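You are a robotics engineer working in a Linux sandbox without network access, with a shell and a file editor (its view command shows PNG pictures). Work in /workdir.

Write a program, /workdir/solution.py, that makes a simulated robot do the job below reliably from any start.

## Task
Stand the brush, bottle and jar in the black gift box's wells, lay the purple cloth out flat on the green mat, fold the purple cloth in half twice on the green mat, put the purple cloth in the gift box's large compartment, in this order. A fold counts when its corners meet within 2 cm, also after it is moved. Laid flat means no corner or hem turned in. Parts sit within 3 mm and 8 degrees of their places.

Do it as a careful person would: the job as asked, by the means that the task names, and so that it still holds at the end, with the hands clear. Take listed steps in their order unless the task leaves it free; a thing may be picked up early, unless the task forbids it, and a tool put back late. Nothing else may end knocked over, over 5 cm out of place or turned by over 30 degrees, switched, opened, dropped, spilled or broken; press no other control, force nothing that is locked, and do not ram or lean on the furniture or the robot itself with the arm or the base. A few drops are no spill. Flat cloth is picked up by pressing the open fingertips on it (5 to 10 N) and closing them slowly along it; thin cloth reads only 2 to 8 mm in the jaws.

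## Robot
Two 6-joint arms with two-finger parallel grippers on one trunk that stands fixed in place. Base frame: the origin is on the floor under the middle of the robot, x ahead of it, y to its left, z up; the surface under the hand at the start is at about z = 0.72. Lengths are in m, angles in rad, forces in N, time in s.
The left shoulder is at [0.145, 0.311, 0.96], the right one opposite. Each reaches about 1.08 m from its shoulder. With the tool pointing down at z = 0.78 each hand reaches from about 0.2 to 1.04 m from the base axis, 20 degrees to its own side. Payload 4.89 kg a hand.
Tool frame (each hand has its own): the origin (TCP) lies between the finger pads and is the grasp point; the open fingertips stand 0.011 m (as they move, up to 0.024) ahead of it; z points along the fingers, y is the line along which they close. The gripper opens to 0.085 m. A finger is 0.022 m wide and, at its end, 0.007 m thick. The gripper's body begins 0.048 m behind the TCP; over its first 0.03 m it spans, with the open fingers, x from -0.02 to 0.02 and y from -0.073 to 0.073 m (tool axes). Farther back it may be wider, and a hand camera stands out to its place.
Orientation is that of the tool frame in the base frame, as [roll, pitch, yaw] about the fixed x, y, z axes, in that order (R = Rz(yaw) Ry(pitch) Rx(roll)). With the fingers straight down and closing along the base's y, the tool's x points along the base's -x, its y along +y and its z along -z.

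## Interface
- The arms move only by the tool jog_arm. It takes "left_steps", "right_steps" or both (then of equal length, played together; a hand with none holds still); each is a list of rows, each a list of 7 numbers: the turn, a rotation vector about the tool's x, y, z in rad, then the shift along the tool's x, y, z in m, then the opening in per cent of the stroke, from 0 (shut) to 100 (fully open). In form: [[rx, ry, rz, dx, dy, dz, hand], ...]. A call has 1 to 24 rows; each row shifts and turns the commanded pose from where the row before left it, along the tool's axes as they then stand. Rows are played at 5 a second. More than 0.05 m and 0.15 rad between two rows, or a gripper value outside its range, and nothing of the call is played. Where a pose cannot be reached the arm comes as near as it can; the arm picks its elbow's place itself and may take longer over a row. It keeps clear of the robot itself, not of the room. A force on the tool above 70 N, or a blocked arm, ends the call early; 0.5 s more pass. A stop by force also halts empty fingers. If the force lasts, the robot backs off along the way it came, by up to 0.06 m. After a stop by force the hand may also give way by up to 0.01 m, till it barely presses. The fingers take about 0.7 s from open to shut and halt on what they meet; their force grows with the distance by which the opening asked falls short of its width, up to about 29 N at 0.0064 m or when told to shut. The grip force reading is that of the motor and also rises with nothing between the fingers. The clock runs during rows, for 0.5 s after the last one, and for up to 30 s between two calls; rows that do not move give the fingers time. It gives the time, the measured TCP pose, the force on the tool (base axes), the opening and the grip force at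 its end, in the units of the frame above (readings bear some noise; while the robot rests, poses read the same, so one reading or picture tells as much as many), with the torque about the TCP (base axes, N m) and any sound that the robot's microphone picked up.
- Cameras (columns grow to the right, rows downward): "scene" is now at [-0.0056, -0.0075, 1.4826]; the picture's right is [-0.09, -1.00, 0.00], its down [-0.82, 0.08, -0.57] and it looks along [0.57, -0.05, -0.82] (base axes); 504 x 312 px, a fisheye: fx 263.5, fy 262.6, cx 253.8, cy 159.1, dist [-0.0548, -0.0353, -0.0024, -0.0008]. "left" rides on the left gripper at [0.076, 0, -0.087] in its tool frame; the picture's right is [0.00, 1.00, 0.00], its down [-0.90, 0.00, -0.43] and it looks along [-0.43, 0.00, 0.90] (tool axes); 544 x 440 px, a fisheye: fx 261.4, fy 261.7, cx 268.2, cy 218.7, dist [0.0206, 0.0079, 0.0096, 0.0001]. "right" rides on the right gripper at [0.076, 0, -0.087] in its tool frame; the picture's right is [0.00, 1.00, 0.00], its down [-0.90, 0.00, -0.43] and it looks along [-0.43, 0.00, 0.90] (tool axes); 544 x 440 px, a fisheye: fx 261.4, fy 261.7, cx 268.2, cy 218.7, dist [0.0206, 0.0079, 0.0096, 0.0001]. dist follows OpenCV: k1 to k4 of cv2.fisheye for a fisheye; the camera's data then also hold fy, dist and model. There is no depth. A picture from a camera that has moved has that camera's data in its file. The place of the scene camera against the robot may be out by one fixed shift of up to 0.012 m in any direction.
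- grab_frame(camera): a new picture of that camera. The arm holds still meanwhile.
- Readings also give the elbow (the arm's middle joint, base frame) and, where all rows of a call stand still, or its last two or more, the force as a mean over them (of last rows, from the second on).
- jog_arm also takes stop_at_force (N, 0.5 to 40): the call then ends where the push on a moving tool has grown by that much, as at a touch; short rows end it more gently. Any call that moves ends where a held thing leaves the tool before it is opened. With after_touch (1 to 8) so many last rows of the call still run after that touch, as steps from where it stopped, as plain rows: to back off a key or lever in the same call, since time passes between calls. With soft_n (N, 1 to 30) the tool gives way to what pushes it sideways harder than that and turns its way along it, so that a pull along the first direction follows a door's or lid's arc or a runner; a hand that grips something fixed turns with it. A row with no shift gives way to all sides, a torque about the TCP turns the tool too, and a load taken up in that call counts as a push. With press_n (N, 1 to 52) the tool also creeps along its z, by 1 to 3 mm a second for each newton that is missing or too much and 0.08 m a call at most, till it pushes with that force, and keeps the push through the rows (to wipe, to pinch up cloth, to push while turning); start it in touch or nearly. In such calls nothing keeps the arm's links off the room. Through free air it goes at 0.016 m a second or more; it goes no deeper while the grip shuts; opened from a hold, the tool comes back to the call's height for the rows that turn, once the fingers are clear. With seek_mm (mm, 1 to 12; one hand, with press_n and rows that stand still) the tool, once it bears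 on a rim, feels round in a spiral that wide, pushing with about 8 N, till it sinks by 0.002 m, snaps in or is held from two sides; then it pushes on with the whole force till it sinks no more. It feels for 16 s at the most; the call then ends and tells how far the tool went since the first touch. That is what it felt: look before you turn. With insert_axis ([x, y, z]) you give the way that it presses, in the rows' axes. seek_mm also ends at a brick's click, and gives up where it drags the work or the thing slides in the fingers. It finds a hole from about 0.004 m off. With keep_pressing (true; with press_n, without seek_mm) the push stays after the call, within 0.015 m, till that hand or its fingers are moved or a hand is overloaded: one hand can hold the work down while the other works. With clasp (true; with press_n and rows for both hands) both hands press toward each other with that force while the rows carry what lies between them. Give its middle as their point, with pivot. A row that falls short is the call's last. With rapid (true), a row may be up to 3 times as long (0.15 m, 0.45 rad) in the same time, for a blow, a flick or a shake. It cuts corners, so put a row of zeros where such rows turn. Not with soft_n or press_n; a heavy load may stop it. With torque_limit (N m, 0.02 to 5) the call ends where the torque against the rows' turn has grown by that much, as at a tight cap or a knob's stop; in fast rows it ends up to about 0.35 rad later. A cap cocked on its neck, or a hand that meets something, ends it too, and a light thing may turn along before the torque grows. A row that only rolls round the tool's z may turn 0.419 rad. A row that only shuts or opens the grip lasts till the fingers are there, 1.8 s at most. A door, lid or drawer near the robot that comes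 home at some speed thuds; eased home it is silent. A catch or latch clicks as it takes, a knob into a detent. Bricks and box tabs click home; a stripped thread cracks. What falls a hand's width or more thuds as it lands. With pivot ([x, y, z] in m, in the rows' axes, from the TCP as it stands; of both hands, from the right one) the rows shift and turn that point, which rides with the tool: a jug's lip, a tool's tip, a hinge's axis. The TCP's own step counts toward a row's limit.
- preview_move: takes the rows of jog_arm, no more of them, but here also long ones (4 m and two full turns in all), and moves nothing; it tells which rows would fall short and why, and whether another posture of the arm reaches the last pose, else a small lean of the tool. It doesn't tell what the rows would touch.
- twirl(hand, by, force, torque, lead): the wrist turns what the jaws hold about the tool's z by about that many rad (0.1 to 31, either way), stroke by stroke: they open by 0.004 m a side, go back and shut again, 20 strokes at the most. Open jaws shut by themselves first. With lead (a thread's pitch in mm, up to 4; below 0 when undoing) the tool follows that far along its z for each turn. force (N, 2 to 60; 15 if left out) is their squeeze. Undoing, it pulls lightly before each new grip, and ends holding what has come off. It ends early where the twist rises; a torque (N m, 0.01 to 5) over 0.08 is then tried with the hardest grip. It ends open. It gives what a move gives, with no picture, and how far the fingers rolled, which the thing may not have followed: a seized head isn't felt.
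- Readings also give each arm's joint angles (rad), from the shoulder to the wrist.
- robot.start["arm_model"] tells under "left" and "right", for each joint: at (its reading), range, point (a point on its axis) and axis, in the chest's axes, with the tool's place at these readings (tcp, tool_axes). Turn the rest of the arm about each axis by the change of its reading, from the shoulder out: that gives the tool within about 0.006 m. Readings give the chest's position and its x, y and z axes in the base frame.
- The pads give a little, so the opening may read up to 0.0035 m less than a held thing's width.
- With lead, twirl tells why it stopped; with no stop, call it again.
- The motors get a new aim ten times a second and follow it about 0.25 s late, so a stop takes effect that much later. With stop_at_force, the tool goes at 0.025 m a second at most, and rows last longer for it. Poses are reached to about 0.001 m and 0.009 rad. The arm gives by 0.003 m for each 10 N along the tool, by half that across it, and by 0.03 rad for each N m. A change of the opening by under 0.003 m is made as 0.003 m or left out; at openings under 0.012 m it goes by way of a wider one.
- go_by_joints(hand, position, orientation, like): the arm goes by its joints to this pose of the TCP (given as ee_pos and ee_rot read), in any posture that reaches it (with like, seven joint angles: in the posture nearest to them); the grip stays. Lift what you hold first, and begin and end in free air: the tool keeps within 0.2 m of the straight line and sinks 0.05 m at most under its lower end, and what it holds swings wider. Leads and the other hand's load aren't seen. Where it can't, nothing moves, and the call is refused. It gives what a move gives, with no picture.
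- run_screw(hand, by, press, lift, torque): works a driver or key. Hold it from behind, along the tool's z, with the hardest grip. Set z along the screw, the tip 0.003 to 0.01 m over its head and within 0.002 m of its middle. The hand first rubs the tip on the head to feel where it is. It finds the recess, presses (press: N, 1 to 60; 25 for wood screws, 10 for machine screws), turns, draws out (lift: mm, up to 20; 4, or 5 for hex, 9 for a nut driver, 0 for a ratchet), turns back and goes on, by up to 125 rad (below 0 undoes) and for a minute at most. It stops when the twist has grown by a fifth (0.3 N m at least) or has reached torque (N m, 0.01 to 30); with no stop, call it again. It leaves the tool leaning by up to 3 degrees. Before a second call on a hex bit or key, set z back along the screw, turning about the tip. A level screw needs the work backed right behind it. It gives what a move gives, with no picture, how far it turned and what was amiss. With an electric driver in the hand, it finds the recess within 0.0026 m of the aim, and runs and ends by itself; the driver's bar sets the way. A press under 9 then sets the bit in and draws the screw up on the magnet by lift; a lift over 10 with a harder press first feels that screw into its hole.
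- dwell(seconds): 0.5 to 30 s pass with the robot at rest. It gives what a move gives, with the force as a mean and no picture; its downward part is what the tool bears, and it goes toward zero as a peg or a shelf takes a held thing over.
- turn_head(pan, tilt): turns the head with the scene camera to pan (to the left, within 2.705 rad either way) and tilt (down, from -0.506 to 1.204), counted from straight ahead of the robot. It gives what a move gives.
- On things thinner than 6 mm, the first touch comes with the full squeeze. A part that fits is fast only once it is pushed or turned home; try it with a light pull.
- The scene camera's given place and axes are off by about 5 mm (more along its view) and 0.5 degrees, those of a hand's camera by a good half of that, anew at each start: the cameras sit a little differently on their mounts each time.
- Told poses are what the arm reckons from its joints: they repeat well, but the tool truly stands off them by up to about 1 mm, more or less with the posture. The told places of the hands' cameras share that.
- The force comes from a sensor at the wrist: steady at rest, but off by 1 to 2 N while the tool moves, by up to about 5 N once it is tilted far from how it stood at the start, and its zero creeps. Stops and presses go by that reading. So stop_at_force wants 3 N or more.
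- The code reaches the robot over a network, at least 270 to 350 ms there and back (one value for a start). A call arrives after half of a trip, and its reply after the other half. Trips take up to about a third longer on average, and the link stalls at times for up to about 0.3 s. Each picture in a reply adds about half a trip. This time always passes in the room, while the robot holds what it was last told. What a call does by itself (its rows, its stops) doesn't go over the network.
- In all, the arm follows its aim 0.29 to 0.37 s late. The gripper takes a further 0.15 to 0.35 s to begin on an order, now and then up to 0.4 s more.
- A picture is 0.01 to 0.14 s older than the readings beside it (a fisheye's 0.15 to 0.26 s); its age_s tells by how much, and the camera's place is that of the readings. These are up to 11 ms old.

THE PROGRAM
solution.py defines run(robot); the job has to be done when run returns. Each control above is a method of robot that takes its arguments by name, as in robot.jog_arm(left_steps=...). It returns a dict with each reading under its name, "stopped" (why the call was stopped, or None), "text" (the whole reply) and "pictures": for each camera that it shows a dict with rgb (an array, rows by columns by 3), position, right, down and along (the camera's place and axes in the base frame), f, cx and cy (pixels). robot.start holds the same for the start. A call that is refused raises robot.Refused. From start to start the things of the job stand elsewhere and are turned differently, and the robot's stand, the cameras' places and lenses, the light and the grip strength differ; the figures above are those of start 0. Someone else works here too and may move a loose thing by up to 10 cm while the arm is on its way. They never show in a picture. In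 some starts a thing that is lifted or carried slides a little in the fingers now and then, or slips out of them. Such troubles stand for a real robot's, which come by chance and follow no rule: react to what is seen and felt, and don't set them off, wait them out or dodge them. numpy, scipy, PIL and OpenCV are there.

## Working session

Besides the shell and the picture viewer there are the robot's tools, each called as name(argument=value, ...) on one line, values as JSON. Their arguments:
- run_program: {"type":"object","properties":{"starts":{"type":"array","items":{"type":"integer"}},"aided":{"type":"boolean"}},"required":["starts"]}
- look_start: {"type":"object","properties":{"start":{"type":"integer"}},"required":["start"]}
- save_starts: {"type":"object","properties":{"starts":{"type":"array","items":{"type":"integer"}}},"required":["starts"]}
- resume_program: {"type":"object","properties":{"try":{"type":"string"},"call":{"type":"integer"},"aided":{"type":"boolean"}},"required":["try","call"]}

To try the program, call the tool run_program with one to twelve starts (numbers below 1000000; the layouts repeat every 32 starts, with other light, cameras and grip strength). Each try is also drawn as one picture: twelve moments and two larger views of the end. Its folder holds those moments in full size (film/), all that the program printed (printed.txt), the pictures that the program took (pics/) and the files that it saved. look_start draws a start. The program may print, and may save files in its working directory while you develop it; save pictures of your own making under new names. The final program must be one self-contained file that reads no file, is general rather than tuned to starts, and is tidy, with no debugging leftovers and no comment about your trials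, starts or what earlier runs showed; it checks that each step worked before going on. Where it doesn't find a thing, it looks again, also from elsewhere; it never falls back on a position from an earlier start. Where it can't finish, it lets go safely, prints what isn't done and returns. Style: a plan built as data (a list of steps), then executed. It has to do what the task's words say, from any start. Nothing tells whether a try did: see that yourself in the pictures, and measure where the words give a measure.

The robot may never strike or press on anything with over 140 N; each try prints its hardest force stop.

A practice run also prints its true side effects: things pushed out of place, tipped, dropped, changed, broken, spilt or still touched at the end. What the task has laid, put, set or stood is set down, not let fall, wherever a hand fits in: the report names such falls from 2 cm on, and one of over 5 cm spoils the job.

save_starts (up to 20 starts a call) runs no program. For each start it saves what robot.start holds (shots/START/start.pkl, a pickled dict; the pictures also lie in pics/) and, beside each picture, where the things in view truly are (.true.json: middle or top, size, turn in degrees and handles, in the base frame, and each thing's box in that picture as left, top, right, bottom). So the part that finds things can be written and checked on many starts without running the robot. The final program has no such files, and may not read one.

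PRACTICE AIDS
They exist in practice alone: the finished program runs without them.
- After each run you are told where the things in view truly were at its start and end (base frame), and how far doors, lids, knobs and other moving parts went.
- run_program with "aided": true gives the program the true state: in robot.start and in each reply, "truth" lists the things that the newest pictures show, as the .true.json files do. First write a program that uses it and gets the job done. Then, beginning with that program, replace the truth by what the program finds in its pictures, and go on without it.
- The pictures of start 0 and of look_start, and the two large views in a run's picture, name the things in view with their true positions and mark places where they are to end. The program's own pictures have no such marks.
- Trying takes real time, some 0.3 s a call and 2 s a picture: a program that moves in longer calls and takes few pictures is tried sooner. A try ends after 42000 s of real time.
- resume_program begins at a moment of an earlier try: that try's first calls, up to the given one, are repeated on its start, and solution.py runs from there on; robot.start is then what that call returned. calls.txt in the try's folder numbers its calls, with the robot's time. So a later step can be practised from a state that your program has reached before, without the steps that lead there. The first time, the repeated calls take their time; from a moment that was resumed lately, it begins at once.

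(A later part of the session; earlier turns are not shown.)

```bash
cd /workdir; cat dev/pinch.py dev/plan.py
```

```text
# ---------------------------------------------------------------- hands on the cloth

# The fingers are set down round `place`, `opening` apart along `inward`, and meet `shift` further that way.
# They may be turned off that line by up to `swing`, and are tipped to point inward by `tip`.
Pinch = namedtuple("Pinch", "place inward opening shift swing tip", defaults=[0.0, 0.0, 0.0])

# The fingers bear on the cloth with `press` while they close by `gather`; then they rise by `ease`, and shut.
Nip = namedtuple("Nip", "press gather ease", defaults=[STROKE, 0.0])


def pinch_at(edge, inward, margin, opening, swing=0.7):
    """A pinch whose outer finger starts `margin` inside the cloth's edge, while the inner one stands still."""
    return Pinch(edge + (margin + opening / 2) * inward, inward, opening, opening / 2, swing)


def tipped(turn, lead, tip):
    """A hand's yaw and lean with its fingers tipped to point back from the way `lead`, which lowers the finger ahead."""
    axes = turned(at_height(leftward(lead), 0) * tip) @ frame_of(pose((0, 0), 0, turn[0], turn[1:])).axes
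    q = pose_of(Frame((0, 0, 0), axes))
    return np.append(turn[0] + wrap(q[3] - turn[0]), q[4:])


def trailing(hang, run):
    """A path of (way still to go, height) that sweeps the hem of hanging cloth along for `run`, and lays it out."""
    return [(hang + run + 0.02, hang + 0.028), (hang + run, hang + 0.004), (0.8 * hang + 0.15 * run, 0.8 * hang), (0.45 * hang, 0.42 * hang)]


class Pincher:
    """Looks at the cloth, pinches it up, carries it and lets it go."""

    def __init__(self, room):
        self.room, self.arms = room, room.arms
        self.seen_at = None

    def holds(self, hand):
        return self.arms.grip[hand] == 0 and self.arms.opening(hand) > 0.0012

    def holding(self):
        return [hand for hand in HANDS if self.holds(hand)]

    def fingertips(self, hand):
        return self.arms.frame(hand)(UP * fingertip(self.arms.opening(hand)))

    def watch(self, hand, xy, height=0.33, turns=(0.0,), z=TABLE + 0.002):
        """The cloth's outline as one hand's camera shows it from above xy, or None."""
        room, arms, views = self.room, self.arms, []
        for turn in sorted(turns, reverse=bool(arms.pose(hand)[3] > arms.azimuth(hand, xy))):
            yaw = arms.azimuth(hand, xy) + turn
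            over = pose(xy + heading(yaw) * (0.066 - 0.12 * height), TABLE + height, yaw)
            room.bring({hand: over}, STROKE, staying=self.holding())
            views.append(arms.look(hand))
        return cloth_outline(views, xy, z=z)

    def find(self, height=0.33, **how):
        """The whole outline of the cloth, which lies free; looked for ever further afield."""
        room, xy = self.room, self.seen_at
        elsewhere = [room.spot(room.middle + out, along) for along in (-0.3, 0.05, 0.4) for out in (0.1, -0.12)]
        if xy is None:
            outline = cloth_outline(room.head_views(), room.mat, 0.8, 0.004)
            xy = elsewhere.pop(0) if outline is None else outline.centre
        for _ in range(10):
            outline = self.watch(room.handiest(xy), xy, height, **how)
            if outline is not None and not outline.cut_off:
                self.seen_at = outline.centre
                return outline
            if outline is not None:
                xy, height = outline.centre, min(height + 0.05, 0.45)
            elif elsewhere:
                xy, height = elsewhere.pop(0), 0.38
        self.seen_at = None
        raise Trouble("the purple cloth is not in sight")

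    def corner_heights(self, outline):
        """How high the corners of the open cloth stand, told by how far they shift between views from either side."""
        room, hand, reaches = self.room, self.room.handiest(outline.middle), []
        for side in (1, -1):
            room.bring({hand: pose(outline.middle + 0.032 * room.out + side * 0.14 * room.left, TABLE + 0.28, bearing(room.out))}, STROKE)
            seen = cloth_outline([self.arms.look(hand)], outline.middle) or outline
            reaches.append((seen.points @ outline.outward.T).max(0))
        return 0.002 + 1.85 * (reaches[1] - reaches[0]) * np.sign(outline.outward @ room.left)

    def tips_at(self, xy, height, turn, opening):
        """The pose with this yaw and lean that has the fingertips over xy, the lowest of them `height` above the table."""
        axes = frame_of(pose(xy, 0, turn[0], turn[1:])).axes
        rise = np.abs(axes[2, :2]) @ (0.011, opening / 2 + 0.007)
        return np.append(at_height(xy, TABLE + height + rise) - axes[:, 2] * fingertip(opening), turn)

    def leaning(self, hand, xy, height, turn=(0.0, 0.0, 0.0), opening=0.0, line=None):
        """The same, leaning further where the arm needs it: along `line` if a little will do, else outward."""
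        outward, steps = unit(xy - self.arms.shoulder[hand][:2]), np.arange(0, 0.9 + 2 * min(height, 0.15), 0.02)[:, None]
        leans = steps * outward if line is None else np.vstack([steps[:40] * line * np.sign(line @ outward), steps * outward])
        for lean in leans:
            q = self.tips_at(xy, height, turn + np.append(0, lean), opening)
            if self.arms.stretch(hand, q) <= 0:
                break
        return q

    def reaching(self, hand, xy, height, turn, opening=0.0, line=None):
        """The same, and higher where the gripper would meet something."""
        obstacles = self.room.obstacles()
        for extra in np.arange(0, 0.1, 0.004):
            q = self.leaning(hand, xy, height + extra, turn, opening, line)
            if self.arms.clear_of(hand, q, opening, obstacles) > -0.003:
                break
        return q

    def awkward(self, poses, across=np.eye(2)):
        """How ill it suits the arms to have the hands at these poses; only their lean `across` counts."""
        arms, obstacles = self.arms, self.room.obstacles()
        reached = {hand: arms.within_reach(hand, q) for hand, q in poses.items()}
        cost = 20 * max(0.045 - arms.apart(reached), 0) if len(poses) > 1 else 0.0
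        for hand, q in reached.items():
            tool = frame_of(q)
            free = arms.clear_of(hand, shifted(q, z=0.02 * abs(tool.axes[2, 1])), 0.04, obstacles)
            nearest = min(q[0], tool(-UP * arms.WRIST_BACK)[0] + 0.03)
            cost += 2 * length(q[4:] @ across) ** 2 + 40 * length(q[:2] - poses[hand][:2]) + 5 * max(arms.twist(hand, poses[hand]) - 2.6, 0) \
                + 8 * max(arms.cramp(hand, q) + 0.02, 0) + 8 * max(0.3 - nearest, 0) + 80 * max(0.01 - free, 0)
        return cost

    def pinch_poses(self, hand, pinch, turn, least):
        """The ways to set both fingertips down for a pinch that is to be turned later, each with its cost."""
        arms, obstacles, xy = self.arms, self.room.obstacles(), pinch.place
        swings = [swing for swing in (0.0, -0.2, 0.2, -0.4, 0.4, -0.7, 0.7) if abs(swing) <= pinch.swing]
        for swing, side in itertools.product(swings, (-1, 1)):
            yaw = arms.unwound(hand, pose(xy, TABLE, bearing(pinch.inward) + swing + side * np.pi / 2))[3]
            way = heading(yaw) * np.sign(heading(yaw) @ (xy - arms.shoulder[hand][:2]))
            way *= -1 if arms.cramp(hand, pose(xy, TABLE + 0.02)) > 0 else 1
            for lean in way * (way @ least + np.arange(0, 0.9, 0.04)[:, None]):
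                q = self.tips_at(xy, self.room.floor(xy), tipped(np.append(yaw, lean), -pinch.inward, pinch.tip), pinch.opening)
                if arms.stretch(hand, shifted(q, z=0.015)) <= -0.004 and arms.cramp(hand, q) <= 0:
                    free = arms.clear_of(hand, q, pinch.opening, obstacles)
                    twist = max(arms.twist(hand, q), arms.twist(hand, shifted(q, yaw=turn)))
                    if free > 0.004 and twist < arms.ROLL - 0.1:
                        yield 2 * abs(swing) + length(lean) + 0.15 * twist + 50 * max(0.01 - free, 0), q
                    break

    def gap_after(self, pinches, poses):
        """The room between the arms once these pinches are made, and lifted a little."""
        arms, holders = self.arms, {hand: self.arms.pose(hand) for hand in self.holding()}
        if len({**holders, **poses}) < 2:
            return np.inf
        return min(arms.apart({**holders, **{hand: arms.within_reach(hand, shifted(q, pinches[hand].shift * pinches[hand].inward, z))
                                             for hand, q in poses.items()}}) for z in (0.0, 0.12))

    def best_poses(self, pinches, turn=0.0):
        """How awkward the pinches are at the least, and the poses for them; None if they cannot be made.

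        Hands that come close lean their wrists apart.
        """
        middle, best = np.mean([pinch.place for pinch in pinches.values()], 0), (np.inf, None)
        for lean in (0.0, 0.15, 0.3)[:2 * len(pinches) - 1]:
            choices = itertools.product(*(self.pinch_poses(hand, pinch, turn, lean * unit(middle - pinch.place)) for hand, pinch in pinches.items()))
            for cost, poses in sorted(((sum(costs), dict(zip(pinches, poses))) for costs, poses in (zip(*each) for each in choices)),
                                      key=lambda each: each[0])[:40]:
                if cost < best[0]:
                    gap = self.gap_after(pinches, poses)
                    cost += 20 * max(0.03 - gap, 0)
                    if gap > -0.005 and cost < best[0]:
                        best = (cost, poses)
            if best[0] < 0.9 and self.gap_after(pinches, best[1]) > 0.03:
                break
        return best

    def easiest(self, pinches):
        """The pinches shared out among the hands in the least awkward way."""
        shares = [dict(zip(hands, pinches)) for hands in (HANDS, HANDS[::-1])]
        return min(shares, key=lambda share: self.best_poses(share)[0])

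    def still_there(self, hand, outline, xy):
        """Whether the hand's camera shows the cloth round xy where the outline has it."""
        view, chart = self.arms.look(hand), Chart(xy, 0.07, 0.005, TABLE + 0.003)
        depth = outline.depth(chart.points[..., :2].reshape(-1, 2)).reshape(chart.size, -1)
        telling = view.shows(chart.points) & (np.abs(depth) > 0.007)
        wrong = ((view.sample(purpleness(view), chart.points) > 0) != (depth > 0))[telling]
        wrong.sum() > 3 and DBG.log("     still there", wrong.sum(), telling.sum())  # dbg
        return wrong.sum() <= 0.05 * telling.sum() + 3

    def approach(self, poses, openings, outline=None):
        """Bring the fingertips to just above their places; given an outline, see that the cloth has not been moved."""
        arms, obstacles = self.arms, self.room.obstacles()
        heights = {hand: next((z for z in (0.07, 0.1) if arms.clear_of(hand, shifted(q, z=z), STROKE, obstacles) > 0.008), 0.13) for hand, q in poses.items()}
        self.room.bring({hand: shifted(q, z=heights[hand]) for hand, q in poses.items()}, STROKE, staying=self.holding())
        if outline and not all(self.still_there(hand, outline, q[:2]) for hand, q in poses.items()):
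            raise Trouble("the purple cloth has been moved")
        arms.set_grips(openings, 1)
        arms.move({hand: [shifted(q, z=0.035), shifted(q, z=0.016)] for hand, q in poses.items()}, rest=2)

    def touch_down(self, hands, force=4):
        """Lower the hands till one of them bears."""
        self.arms.move({hand: [shifted(self.arms.pose(hand), z=-0.035)] for hand in hands}, step=0.008, stop_at_force=force)

    def stroking(self, hand, inward, gaps, shift):
        """Rows that set the fingers to these gaps along the table, and move the hand inward by `shift` of each change."""
        q, line = self.arms.pose(hand), self.arms.frame(hand).axes[:, 1]
        level = line[:2] * np.sign(line[:2] @ inward)
        return [(shifted(q, level * shift * (gaps[0] - gap), fingertip(gap) - fingertip(gaps[0]) - abs(line[2]) * (gaps[0] - gap) / 2), gap) for gap in gaps]

    def close_fingers(self, pinches, by, rise=0.0, **options):
        """Close the fingers along the cloth till they are nearer `by` so much than they were set down, or shut."""
        spans = {hand: (min(self.arms.opening(hand), pinch.opening), max(pinch.opening - by, 0.0)) for hand, pinch in pinches.items()}
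        count = max(int(np.ceil(np.ptp(span) / 0.0055)) for span in spans.values())
        shares = np.concatenate([np.zeros(2 if rise else 4), np.linspace(0, 1, count + 1), np.ones(3)])
        rows = {hand: self.stroking(hand, pinch.inward, np.interp(shares, (0, 1), spans[hand]), pinch.shift / pinch.opening)
                for hand, pinch in pinches.items()}
        return self.arms.play({hand: [(shifted(q, z=rise), gap) for q, gap in rows[hand]] for hand in rows}, **options)

    def nip(self, pinches, how):
        """Press the open fingertips on the cloth, close them along it and lift; returns the hands that missed."""
        arms = self.arms
        self.touch_down(pinches)
        if how.gather and self.close_fingers(pinches, how.gather, press_n=how.press):
            self.close_fingers(pinches, how.gather, press_n=how.press)
        DBG.log("     press", tuple(how), [(hand, arms.readings[hand + "_force"], arms.readings[hand + "_moment"], round(float(self.fingertips(hand)[2] - TABLE), 4), arms.opening(hand)) for hand in pinches])  # dbg
        if how.ease:
            self.close_fingers(pinches, STROKE, how.ease)
            DBG.log("     shut", [(hand, arms.readings[hand + "_force"], round(float(self.fingertips(hand)[2] - TABLE), 4), arms.opening(hand)) for hand in pinches])  # dbg
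        with contextlib.suppress(Slip):
            arms.move({hand: [shifted(arms.pose(hand), z=0.015)] for hand in pinches}, step=0.008, rest=1)
        DBG.log("     nip", [(hand, arms.pose(hand)[3:].round(2).tolist(), arms.opening(hand), arms.squeeze(hand)) for hand in pinches])  # dbg
        return [hand for hand in pinches if not self.holds(hand)]

    def pinch(self, pinches, outline=None, turn=0.0, how=Nip(7)):
        """Take hold of the cloth. With an outline, that is done exactly there; else a hand that misses has a wider try."""
        arms, poses = self.arms, self.best_poses(pinches, turn)[1]
        if poses is None:
            raise Trouble("there is no room to pinch the purple cloth")
        self.approach(poses, {hand: pinches[hand].opening for hand in poses}, outline)
        missed = self.nip(pinches, how)
        if missed and outline is None:
            wider = {hand: pinches[hand]._replace(opening=pinches[hand].opening + 0.012, shift=pinches[hand].shift * 1.25) for hand in missed}
            arms.set_grips({hand: wider[hand].opening for hand in missed})
            arms.move({hand: [shifted(poses[hand], pinch.shift / 4 * pinch.inward, 0.016)] for hand, pinch in wider.items()}, rest=1)
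            missed = self.nip(wider, Nip(how.press + 2))
        elif missed and how.gather:
            self.unpinch({hand: pinch.inward for hand, pinch in pinches.items()}, 0.055, 0.0)
        if missed:
            raise Trouble("the fingers missed the purple cloth")

    def carry(self, legs, **options):
        """Take the hands through legs of {hand: pose}, and see that they still hold the cloth."""
        self.arms.move({hand: [leg[hand] for leg in legs] for hand in legs[0]}, **options)
        if not all(self.holds(hand) for hand in legs[0]):
            raise Slip("the purple cloth slipped from the fingers")

    def legs(self, ends, turns, lead, path, **how):
        """The poses along a path of (way still to go, height, tip) to `ends`, with each hand's yaw and lean as in `turns`."""
        return [{hand: self.reaching(hand, end - lead * back, height, tipped(turns[hand], lead, sum(tip)), **how)
                 for hand, end in ends.items()} for back, height, *tip in path]

    def draw_out(self, legs):
        self.carry(legs[:1], rest=2)
        self.carry(legs[1:], step=0.025)

    def shake(self, hands):
        arms, swing = self.arms, 0.09 * self.room.out
        arms.play({hand: [(arms.within_reach(hand, shifted(arms.pose(hand), -swing * k)), 0.0) for k in (1, 0, 1, 0, 0)]
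                   for hand in hands}, rapid=True)

    def free_fingers(self, hands):
        """Open the hands wide where there is room, so that no cloth stays caught on a finger."""
        obstacles = self.room.obstacles()
        roomy = [hand for hand in hands if self.arms.clear_of(hand, self.arms.pose(hand), STROKE, obstacles) > 0.002]
        if roomy:
            self.arms.set_grips(dict.fromkeys(roomy, STROKE), 3)

    def let_go(self, hands, opening=0.045, ahead=(0.0, 0.0), rise=0.0):
        arms = self.arms
        arms.play({hand: [(arms.within_reach(hand, shifted(arms.pose(hand), np.multiply(ahead, share), rise * share)), opening)
                          for share in (0.0, 0.0, 0.25, 0.5, 0.75, 1.0)] for hand in hands})
        arms.move({hand: [arms.pose(hand) - np.append(0.05 * arms.frame(hand).axes[:, 2], np.zeros(3))] for hand in hands}, step=0.02)

    def unpinch(self, inwards, opening, shift, rows=7, rest=1):
        """Press the fingertips down and open them, the hand moving outward by `shift` of that, which smooths a ridge."""
        arms = self.arms
        self.touch_down(inwards, 3)
        gaps = np.concatenate([[0.0], np.linspace(0.012, opening, rows), [opening] * rest])
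        strokes = {hand: self.stroking(hand, inward, gaps, shift) for hand, inward in inwards.items()}
        arms.play({hand: [(stroke[0][0], arms.grip[hand])] * 2 + stroke[1:] for hand, stroke in strokes.items()}, press_n=4)
        DBG.log("     unpinch", [(hand, np.round(arms.readings[hand + "_force"], 1), round(self.fingertips(hand)[2] - TABLE, 4)) for hand in inwards])  # dbg
        with contextlib.suppress(Slip):
            arms.move({hand: [shifted(arms.pose(hand), z=0.015)] for hand in inwards})
        arms.move({hand: [shifted(arms.pose(hand), z=0.035)] for hand in inwards})
        self.free_fingers(inwards)

# ---------------------------------------------------------------- the plan

# `action` is told how often it has just failed. `put_down` frees the hands after a failure.
# Where the step cannot be done or spoils the work, the plan is taken up again at the aim `afresh`.
Step = namedtuple("Step", "aim action tries put_down afresh", defaults=[None])

LAY_OUT = "lay the purple cloth out flat on the green mat"

# Besides the checks that fail, a poor picture can leave a fit with nothing to work on.
MISHAPS = (Trouble, LookupError, ValueError, cv2.error)


def make_plan(room):
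    fitter, hands = Fitter(room), Pincher(room)
    spreader, folder = Spreader(hands), Folder(hands)
    DBG.folder = folder  # dbg
    return [
        Step("find the green mat and the gift box", room.survey, 4, fitter.put_down),
        Step("calibrate the hands' cameras", room.calibrate, 4, fitter.put_down),
        *(Step(f"stand the {part.name} in its well", functools.partial(fitter.stand, part), 10, fitter.put_down) for part in PARTS),
        Step(LAY_OUT, spreader.lay_flat, 3, spreader.put_down),
        Step("fold the purple cloth in half", folder.fold_once, 4, spreader.put_down, LAY_OUT),
        Step("fold the purple cloth in half again", folder.fold_again, 4, spreader.put_down, LAY_OUT),
        Step("even up the layers of the purple cloth", folder.even_up, 4, spreader.put_down, LAY_OUT),
        Step("put the purple cloth in the large compartment", folder.stow, 4, spreader.put_down, LAY_OUT),
        Step("see that the parts still stand in their wells", fitter.review, 4, fitter.put_down),
    ]


def carry_out(plan, room):
    """Take the steps in order, trying again or going back after a failure; returns the aims that were not reached."""
    aims, index, attempt = [step.aim for step in plan], 0, 0
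    while index < len(plan):
        step = plan[index]
        try:
            DBG.log("STEP", step.aim, attempt, "real", round(time.time() - DBG.t0))  # dbg
            step.action(attempt)
            room.report(f"{step.aim}: done")
            index, attempt = index + 1, 0
        except MISHAPS as trouble:
            room.report(f"{step.aim}: {trouble}")
            DBG.log("TROUBLE", trouble)  # dbg
            with contextlib.suppress(*MISHAPS):
                step.put_down()
            if isinstance(trouble, Stuck):
                room.park()
            attempt += 1
            worn_out = isinstance(trouble, Spoilt) or attempt == step.tries
            if worn_out and step.afresh and room.has_time():
                index, attempt = aims.index(step.afresh), 0
            elif worn_out and step.aim.startswith("stand"): index, attempt = index + 1, 0  # dbg
            elif worn_out:
                break
    return aims[index:]


def run(robot):
    room = Workplace(robot)
    DBG.arms = room.arms; DBG.note(robot.start)  # dbg
    undone = carry_out(make_plan(room), room)
    room.park()
    room.report("Not done: " + "; ".join(undone) if undone else "The job is done.")
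```

```bash
cd /workdir; cat dev/cloth.py
```

```text
# ---------------------------------------------------------------- laying the cloth out flat

class Spreader:
    """Works the cloth from a heap to lying flat on the mat.

    The corner that trails when the cloth is drawn over the table comes to lie free; taken with the next
    corner along its hem, it lets the cloth hang open.
    """

    def __init__(self, hands):
        self.hands, self.room, self.arms = hands, hands.room, hands.arms
        self.drawn = None        # the way the cloth was last drawn over the table
        self.treated = []        # what has been done to it since

    def mat_spot(self):
        """Where on the mat the cloth's middle is to lie: clear of the box, and handy for both arms."""
        room, obstacles, lane = self.room, self.room.obstacles(), np.array([np.sign(self.room.middle) * 0.07, 0.0])

        def cost(offset):
            centre = room.spot(*offset)
            lean = max(length(self.hands.leaning(hand, centre + 0.125 * (room.out + side * room.left), 0.006)[4:])
                       for hand, side in zip(HANDS, (1, -1)))
            cramp = max(self.arms.cramp(hand, pose(centre + 0.125 * (side * room.left - room.out), TABLE + 0.03)) for hand, side in zip(HANDS, (1, -1)))
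            margins = np.append(MAT / 2 - np.abs(offset) - SIDE / 2, free_from(obstacles, room.spot(*offset + lane), room.out, np.abs(lane) + SIDE / 2) - 0.015)
            return 1.5 * lean ** 2 + 3 * max(cramp, 0) + 12 * np.maximum(0.03 - margins, 0).sum() + length(centre - room.HANDY * room.out)
        return room.spot(*min(itertools.product(np.linspace(-0.05, 0.05, 9), np.linspace(-0.05, 0.05, 11)), key=cost))

    def work_spot(self):
        """The middle of a free stretch of table, handy for both arms."""
        room, obstacles = self.room, self.room.obstacles()

        def cost(offset):
            centre = room.spot(*offset)
            nearest = centre[0] - 0.165 * abs(room.out[0]) - 0.15 * abs(room.left[0])
            strain = max(self.arms.stretch(hand, pose(centre + 0.15 * room.out, TABLE + 0.03)) for hand in HANDS)
            cramp = max(self.arms.cramp(hand, pose(centre - 0.16 * room.out, TABLE + 0.03)) for hand in HANDS)
            return 2.5 * max(cramp + 0.03, 0) + 30 * max(0.035 - free_from(obstacles, centre, room.out, (0.19, 0.22)), 0) + 15 * max(0.33 - nearest, 0) \
                + 3 * max(strain + 0.02, 0) + length(centre - (0.5, 0.0))
        outs = np.sign(room.middle) * np.linspace(0.0, 0.36, 25)
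        return room.spot(*min(itertools.product(outs, np.linspace(-0.2, 0.2, 21)), key=cost))

    def turn_abreast(self, left, right):
        """The turn that brings hands at these two places side by side."""
        return wrap(bearing(self.room.left) - bearing(left[:2] - right[:2]))

    def beside(self, xy, span, turn=0.0):
        return {hand: xy + side * span / 2 * heading(bearing(self.room.left) + turn) for hand, side in zip(HANDS, (1, -1))}

    def abreast(self, xy, span, height, turns):
        """Both hands side by side over xy."""
        return self.hands.legs(self.beside(xy, span), turns, self.room.out, [(0.0, height)])[0]

    def stretch(self, xy, height):
        """Lift the cloth with both hands and draw it just taut; returns the hands' distance and how they are turned."""
        arms, hands = self.arms, self.hands
        left, right = map(hands.fingertips, HANDS)
        turn, span, legs = self.turn_abreast(left, right), max(length(left - right) - 0.005, 0.11), []
        for share in np.linspace(0, 1, 2 + int(abs(turn) / 0.6)):
            turns = {hand: np.append(arms.pose(hand)[3] + share * turn, arms.pose(hand)[4:] * (1 - share ** 2)) for hand in HANDS}
            ends = self.beside((left + right)[:2] / 2, span, (share - 1) * turn)
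            legs += hands.legs(ends, turns, self.room.out, [(0.0, 0.1 + 0.05 * share)])
        hands.carry(legs + [self.abreast(xy, span, height, turns)])
        free = OTHER[self.room.box_hand]
        hands.carry([{free: self.abreast(xy, min(span + 0.3, 0.86 - span), height, turns)[free]}], step=0.006, stop_at_force=3.5)
        taut = length(hands.fingertips("left") - hands.fingertips("right"))
        DBG.log("     span", round(span, 3), round(taut, 3)); DBG.held("taut", arms, HANDS, self.room.out)  # dbg
        return taut, turns

    def set_down(self, finish, span, turns, lead, run):
        """Draw the stretched cloth out up to `finish`, and smooth out the corners that were held, unless they are bunched."""
        hands, ends = self.hands, self.beside(finish, span)
        inwards = {hand: -unit(lead + side * self.room.left) for hand, side in zip(HANDS, (1, -1))}
        bunched = [hand for hand in HANDS if self.arms.opening(hand) > 0.0033]
        last = {hand: hands.reaching(hand, ends[hand] + 0.012 * inwards[hand], 0.016 if hand in bunched else 0.01, turns[hand], 0.06) for hand in HANDS}
        hands.draw_out(hands.legs(ends, turns, lead, trailing(0.25, run) + [(0.025, 0.045), (0.0, 0.032)]) + [last])
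        DBG.log("     bunched", bunched, [self.arms.opening(hand) for hand in HANDS])  # dbg
        if bunched:
            hands.let_go(bunched)
        if hands.holding():
            hands.unpinch({hand: inwards[hand] for hand in hands.holding()}, 0.06, 0.6)
        self.drawn, self.treated = lead, []

    def spread(self, lead):
        """Stretch the cloth between both hands, shake it and draw it out on the free table."""
        hands, middle = self.hands, self.work_spot()
        hands.seen_at = middle + 0.03 * lead
        span, turns = self.stretch(middle, 0.38)
        hands.carry([self.abreast(middle, span - 0.01, 0.38, turns)])
        hands.shake(HANDS)
        self.set_down(middle + 0.15 * lead, span - 0.008, turns, lead, 0.08)

    def lay_on_mat(self, lead):
        """Stretch the cloth by the corners of a hem and draw it out on the mat, that hem ahead."""
        self.hands.seen_at = self.mat_spot()
        finish = self.hands.seen_at + lead * (SIDE / 2 - 0.04)
        span, turns = self.stretch(finish - lead * 0.33, 0.33)
        self.set_down(finish, span - 0.006, turns, lead, 0.12)

    def turn_over(self, outline):
        """Lay the cloth on its other face, so that a corner tucked under it comes to lie on top."""
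        room, hands, middle, lead = self.room, self.hands, self.work_spot(), self.room.out
        (back, front), (right, left) = outline.halving(lead), outline.halving(room.left)
        DBG.log("     turn over")  # dbg
        hands.pinch({hand: Pinch(side + 0.045 * unit(outline.middle - side) + (back - front) / 4, unit(front - back), 0.046)
                     for hand, side in zip(HANDS, (left, right))}, outline, self.turn_abreast(left, right), Nip(7, 0.026, 0.003))
        hands.seen_at = middle
        span, turns = self.stretch(middle - 0.1 * lead, 0.27)
        hands.draw_out(hands.legs(self.beside(middle + 0.11 * lead, span - 0.006), turns, lead, trailing(0.22, 0.08) + [(0.025, 0.04), (0.0, 0.016)]))
        hands.let_go(HANDS, ahead=0.02 * lead)
        self.drawn, self.treated = lead, []
        for _ in range(2):
            outline = hands.find()
            DBG.state("over", room, outline, 0.2)  # dbg
            faults = outline.blunt * (outline.outward @ lead < 0)
            if faults.max() > 0.008:
                self.iron(outline, faults.argmax())

    def hands_for(self, outline, corner):
        return HANDS[::1 if outline.outward[corner] @ self.room.left > 0 else -1]

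    def first_possible(self, hands, pinches):
        """The first of the pinches that one of these hands can get at, with that hand."""
        shares = [{hand: pinch} for hand in hands for pinch in pinches]
        return next((share for share in shares if self.hands.best_poses(share)[1]), shares[0])

    def iron(self, outline, corner):
        """Hold the cloth down with one finger, and stroke a corner outward with the other."""
        hands, inward = self.hands, -outline.outward[corner]
        opening = np.clip(2 * outline.gaps[corner] + 0.016, 0.059, 0.081)
        share = self.first_possible(self.hands_for(outline, corner), [pinch_at(outline.corners[corner], inward, 0.004, opening)._replace(tip=-0.012)])
        poses = hands.best_poses(share)[1]
        DBG.log("     iron 1", corner, round(opening, 3), poses is not None)  # dbg
        if poses:
            hands.approach({hand: shifted(q, inward * opening / 2, 0.006) for hand, q in poses.items()}, dict.fromkeys(poses, 0.012))
            hands.unpinch(dict.fromkeys(poses, inward), opening, 0.5, 11, 11)

    def crimp(self, outline, corner):
        """Pinch up a corner that curls upward and smooth it out again, which bends it down."""
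        hands, pinch = self.hands, pinch_at(outline.points_out[corner], -outline.outward[corner], 0.013, 0.044)
        DBG.log("     crimp", corner)  # dbg
        hands.pinch(self.first_possible(self.hands_for(outline, corner), [pinch]))
        hands.unpinch(dict.fromkeys(hands.holding(), pinch.inward), 0.06, 0.6)

    def uncurl(self, outline, corner):
        """Clamp the very tip of a corner that stands up; carry it in over the cloth and back, which bends it the other way."""
        hands, outward = self.hands, outline.outward[corner]
        hinge = outline.corners[corner] - 0.0165 * outward
        pinches = [Pinch(hinge, -outward, 0.046, 0.0, swing, tip) for swing in (0.2, 0.4) for tip in (0.0, -0.25, -0.5)]
        share = self.first_possible(self.hands_for(outline, corner), pinches)
        poses = hands.best_poses(share)[1]
        DBG.log("     uncurl", corner, poses and {hand: (share[hand].tip, q[3:].round(2)) for hand, q in poses.items()})  # dbg
        if poses:
            hands.approach(poses, dict.fromkeys(poses, 0.046))
            hands.nip(share, Nip(0, 0.0, 0.003))
            DBG.held("clamped", self.arms, list(poses), outward, True)  # dbg
            arch = [(0.03, 0.03, 0.0), (0.06, 0.05, 0.35), (0.1, 0.04, 0.35)]
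            legs = hands.legs(dict.fromkeys(poses, hinge), {hand: (q[3], 0, 0) for hand, q in poses.items()}, outward,
                              arch + [(0.12, 0.007, 0.35)] + arch[:0:-1] + [(0.015, 0.03), (-0.002, 0.018)])
            with contextlib.suppress(Slip):
                self.arms.move({hand: [leg[hand] for leg in legs[:4]] for hand in poses}, step=0.025, rest=1)
                DBG.held("reversed", self.arms, list(poses), outward, True); DBG.log("     lean", [self.arms.pose(hand)[4:] @ outward for hand in poses])  # dbg
                hands.carry(legs[4:], step=0.025)
            hands.let_go(poses, 0.03)

    def in_place(self, outline):
        return self.room.within_mat(outline.points) > 0.002

    def touch_up(self, outline, leeway):
        """Iron the corners that are turned in on top; once all else is well, bend down those that stand up.

        Returns the outline then, whether a corner is tucked under (such a one is blunt and lies low), and whether one still stands.
        """
        while outline.squarish():
            DBG.state("rough", self.room, outline, 0.18)  # dbg
            nearly_done, faults = outline.warp() < leeway and self.in_place(outline), outline.faults
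            if not nearly_done and faults.max() < 0.01:
                break
            heights = self.hands.corner_heights(outline)
            tucked, standing = (outline.blunt > 0.012) & (heights < 0.0052), (faults < 0.017) & (heights >= 0.0052)
            risen = heights * (nearly_done and not tucked.any())
            needs = {self.iron: faults * ~tucked * ~standing / 0.01, self.uncurl: risen * (faults > 0.004) / 0.0052, self.crimp: risen / 0.0075}
            for remedy, corner in ((remedy, corner) for remedy in needs for corner in np.argsort(-needs[remedy])):
                job = (remedy, *np.sign([outline.outward[corner] @ way for way in (self.room.out, self.room.left)]))
                if self.treated.count(job) < 2 and needs[remedy][corner] > 1 + 0.3 * self.treated.count(job):
                    break
            else:
                return outline, tucked.any(), (np.minimum(heights, faults) > 0.0075).any()
            self.treated.append(job)
            remedy(outline, corner)
            outline = self.hands.find()
        return outline, False, False

    def slide(self, outline):
        """Press on the open cloth near both sides, and draw it to its place on the mat; False if that cannot be done."""
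        room, hands, arms, goal = self.room, self.hands, self.arms, self.mat_spot()
        (right, left), (near, far) = outline.halving(room.left), outline.halving(room.out)
        ahead, turn = 0.38 * unit(goal - outline.middle) @ room.out, self.turn_abreast(left, right)
        starts = {hand: outline.middle + 0.8 * (side - outline.middle) + ahead * (far - near) for hand, side in zip(HANDS, (left, right))}
        ends = {hand: goal + turned(UP * turn)[:2, :2] @ (start - outline.middle) * 1.01 for hand, start in starts.items()}
        yaws = {hand: arms.azimuth(hand, (starts[hand] + ends[hand]) / 2) for hand in HANDS}
        first, last = ({hand: hands.reaching(hand, places[hand], 0.001, (yaws[hand] + by, 0, 0)) for hand in HANDS}
                       for places, by in ((starts, 0.0), (ends, turn)))
        free = min(free_from(room.obstacles(), xy, room.out, (SIDE / 2, SIDE / 2)) for xy in np.linspace(outline.middle, goal, 5)[1:-1])
        if abs(turn) > 0.4 or free < 0.005 or max(hands.awkward(first), hands.awkward(last)) > 1.5:
            return False
        DBG.log("     slide", goal - outline.middle, round(turn, 2), hands.awkward(first), hands.awkward(last))  # dbg
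        hands.approach(first, dict.fromkeys(HANDS, 0.012), outline)
        hands.touch_down(HANDS, 3)
        hands.seen_at = goal
        arms.play({hand: [(arms.pose(hand), 0.012)] * 3 for hand in HANDS}, press_n=4)
        arms.move({hand: [shifted(last[hand], z=arms.place(hand)[2] - first[hand][2])] for hand in HANDS}, step=0.015, press_n=4)
        arms.move({hand: [shifted(arms.pose(hand), z=0.05)] for hand in HANDS})
        return True

    def trail(self, hand):
        """Let the cloth hang from one hand and draw it out on the free table, away from the box."""
        room, arms, hands, middle = self.room, self.arms, self.hands, self.work_spot()
        middle += room.to_box * max(0.0, -0.12 - (middle - room.mat) @ room.to_box)
        yaw, hands.seen_at = arms.pose(hand)[3], middle - 0.05 * room.to_box

        def at(ahead, height):
            return {hand: hands.reaching(hand, middle - room.to_box * ahead, height, (yaw, 0, 0))}
        room.bring({}, staying=[hand])
        hands.carry([{hand: arms.raised(hand, TABLE + 0.4)}, at(-0.05, 0.47)])
        hands.shake([hand])
        last = [at(0.13, 0.09), at(0.16, 0.016)] if hand == room.box_hand else [at(0.19, 0.04), at(0.26, 0.016)]
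        hands.carry([at(-0.19, 0.39), at(-0.06, 0.28)] + last)

    def edge_pinch(self, outline, tip, toward):
        """A pinch along the very edge beside a tip, which takes only the outermost of several layers."""
        edge, way = outline.beside(tip.place, toward, 0.037)
        inward = max(leftward(way), -leftward(way), key=lambda side: outline.depth([edge + 0.01 * side])[0])
        return Pinch(edge + 0.004 * inward, way, 0.04, 0.0, 0.2)

    def take_up(self, outline, by_edge):
        """Take a heap with one hand, at a tip or by the edge beside one."""
        room = self.room
        tips = sorted(outline.tips(), key=lambda tip: 0.05 * abs(tip.angle - 1.4) - length(tip.place - outline.centre)
                      + room.dice.uniform(0, 0.03) * by_edge)
        DBG.state("heap", room, outline, marks=[tips[0].place])  # dbg
        pinches = [self.edge_pinch(outline, tip, outline.centre + room.dice.normal(size=2)) if by_edge
                   else pinch_at(tip.place, tip.inward, 0.013, 0.048) for tip in tips]
        self.hands.pinch(self.first_possible([OTHER[room.box_hand], room.box_hand], pinches))

    def open_out(self, hand):
        """Trail the cloth from the hand that holds it, take its far end with the other, and spread it."""
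        hands = self.hands
        self.trail(hand)
        if hand == self.room.box_hand:
            return
        grip = hands.fingertips(hand)[:2]
        outline = hands.watch(OTHER[hand], grip + 0.3 * self.room.to_box, 0.28)
        if outline is None:
            raise Trouble("the purple cloth does not trail from the hand")
        tips = sorted(outline.tips(2.6), key=lambda tip: -length(tip.place - grip))
        pinches = [pinch_at(tip.place, tip.inward, 0.013, 0.048) for tip in tips]
        if length(tips[0].place - grip) > SIDE + 0.005:
            pinches[:0] = [self.edge_pinch(outline, tip, grip) for tip in outline.shoulders(grip)]
        DBG.state("kite", self.room, outline, marks=[pinches[0].place]); DBG.log("     kite length", round(length(tips[0].place - grip), 3))  # dbg
        hands.pinch(self.first_possible([OTHER[hand]], pinches))
        self.spread(self.room.out)

    def best_hem(self, outline, idle):
        """The pinches at the ends of the likeliest hem, their turn, the way to lead and the doubt; or None.

        The longer no headway has been made, the more the choice is left to chance.
        """
        room, best = self.room, (3.7, None)
        for doubt, ends in sorted(outline.hems(), key=lambda each: each[0])[:5]:
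            behind = [0.0 if self.drawn is None else (outline.centre - end.place) @ self.drawn for end in ends]
            cost = doubt + 1.0 - (8 * max(behind) if self.drawn is not None and outline.share < 0.93 else 4 * outline.share - 2)
            cost += room.dice.uniform(-0.3, 0.3) * idle
            pinches = [pinch_at(end.place, end.inward, 0.013, 0.044) for end in ends]
            if outline.share < 0.58 and max(behind) > 0.05:
                apex = np.argmax(behind)
                pinches[apex] = self.edge_pinch(outline, ends[apex], ends[1 - apex].place)
                cost -= 8 * (abs(unit(ends[0].place - ends[1].place) @ self.drawn) - 0.7).clip(-0.1, 0.1)
            for lead, (left, right) in ((room.out, pinches[::-1]), (-room.out, pinches)):
                turn, held = self.turn_abreast(left.place, right.place), dict(left=left, right=right)
                if abs(turn) < 1.9 and cost < best[0]:
                    total = cost + 0.3 * (self.hands.best_poses(held, turn)[0] + abs(turn) + (not self.ends_on_mat(lead)))
                    if total < best[0]:
                        best = (total, (held, turn, lead, doubt))
        DBG.log("     best hem", round(best[0], 2), "idle", idle, best[1] and (round(best[1][1], 2), best[1][2], round(best[1][3], 2)))  # dbg
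        return best[1]

    def ends_on_mat(self, lead):
        """Whether there is table enough before the mat to draw the cloth onto it that way."""
        return self.room.middle * (lead @ self.room.out) < 0

    def put_down(self):
        """Lower whatever the hands still hold of the cloth to the table, and let go."""
        arms, hands = self.arms, self.hands
        for _ in range(3):
            with contextlib.suppress(Trouble):
                high = [hand for hand in hands.holding() if arms.place(hand)[2] > TABLE + 0.07]
                if high:
                    arms.move({hand: [hands.reaching(hand, hands.fingertips(hand)[:2], 0.03, (arms.pose(hand)[3], 0, 0))] for hand in high})
                shut = [hand for hand in HANDS if arms.grip[hand] == 0]
                if shut:
                    hands.let_go(shut)
                return

    def lay_flat(self, attempt):
        """Look at the cloth and do what its outline calls for, till it lies flat on the mat."""
        arms, hands = self.arms, self.hands
        self.drawn, self.treated = None, []
        widest, idle, takes, relays, tucks, leeway = 0.0, 0, 0, 0, 0, 0.01 + 0.008 * attempt
        for _ in range(26):
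            if not self.room.has_time():
                break
            try:
                if len(hands.holding()) == 1 and arms.place(hands.holding()[0])[2] > TABLE + 0.12:
                    arms.set_grips({OTHER[hands.holding()[0]]: STROKE})
                    self.open_out(hands.holding()[0])
                self.put_down()
                outline, tucked, standing = self.touch_up(hands.find(), leeway)
                if outline.squarish():
                    if (attempt or not (tucked or standing)) and outline.warp() < leeway and outline.faults.max() < 0.022:
                        if self.in_place(outline):
                            return
                        self.treated.append(self.slide)
                        if self.treated.count(self.slide) < 3 and self.slide(outline):
                            continue
                    relays, tucks, leeway = relays + 1, tucks + 1 if tucked else 0, min(leeway + 0.002, 0.022)
                    if tucks == 2:
                        widest, tucks = 0.0, 0
                        self.turn_over(outline)
                        continue
                idle = 0 if outline.share > min(widest + 0.04, 0.9) else idle + 1
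                widest = max(widest, outline.share)
                promising = outline.share > 0.3 and idle < 1 + (outline.share > 0.56) + 3 * (outline.share > 0.7)
                hem = self.best_hem(outline, idle + relays // 3) if promising else None
                if hem is None:
                    self.take_up(outline, by_edge=takes % 2 == 1)
                    widest, takes = 0.0, takes + 1
                    self.open_out(hands.holding()[0])
                    continue
                pinches, turn, lead, doubt = hem
                DBG.state("hem", self.room, outline, marks=[each.place for each in pinches.values()])  # dbg
                hands.pinch(pinches, turn=turn)
                self.drawn = None
                (self.lay_on_mat if doubt < 1.0 and outline.share > 0.55 and self.ends_on_mat(lead) else self.spread)(lead)
            except Trouble as trouble:
                DBG.log("TROUBLE", trouble)  # dbg
                self.room.report(trouble)
                if isinstance(trouble, Stuck):
                    self.put_down()
                    self.room.park()
        raise Trouble("the purple cloth does not come flat")
```

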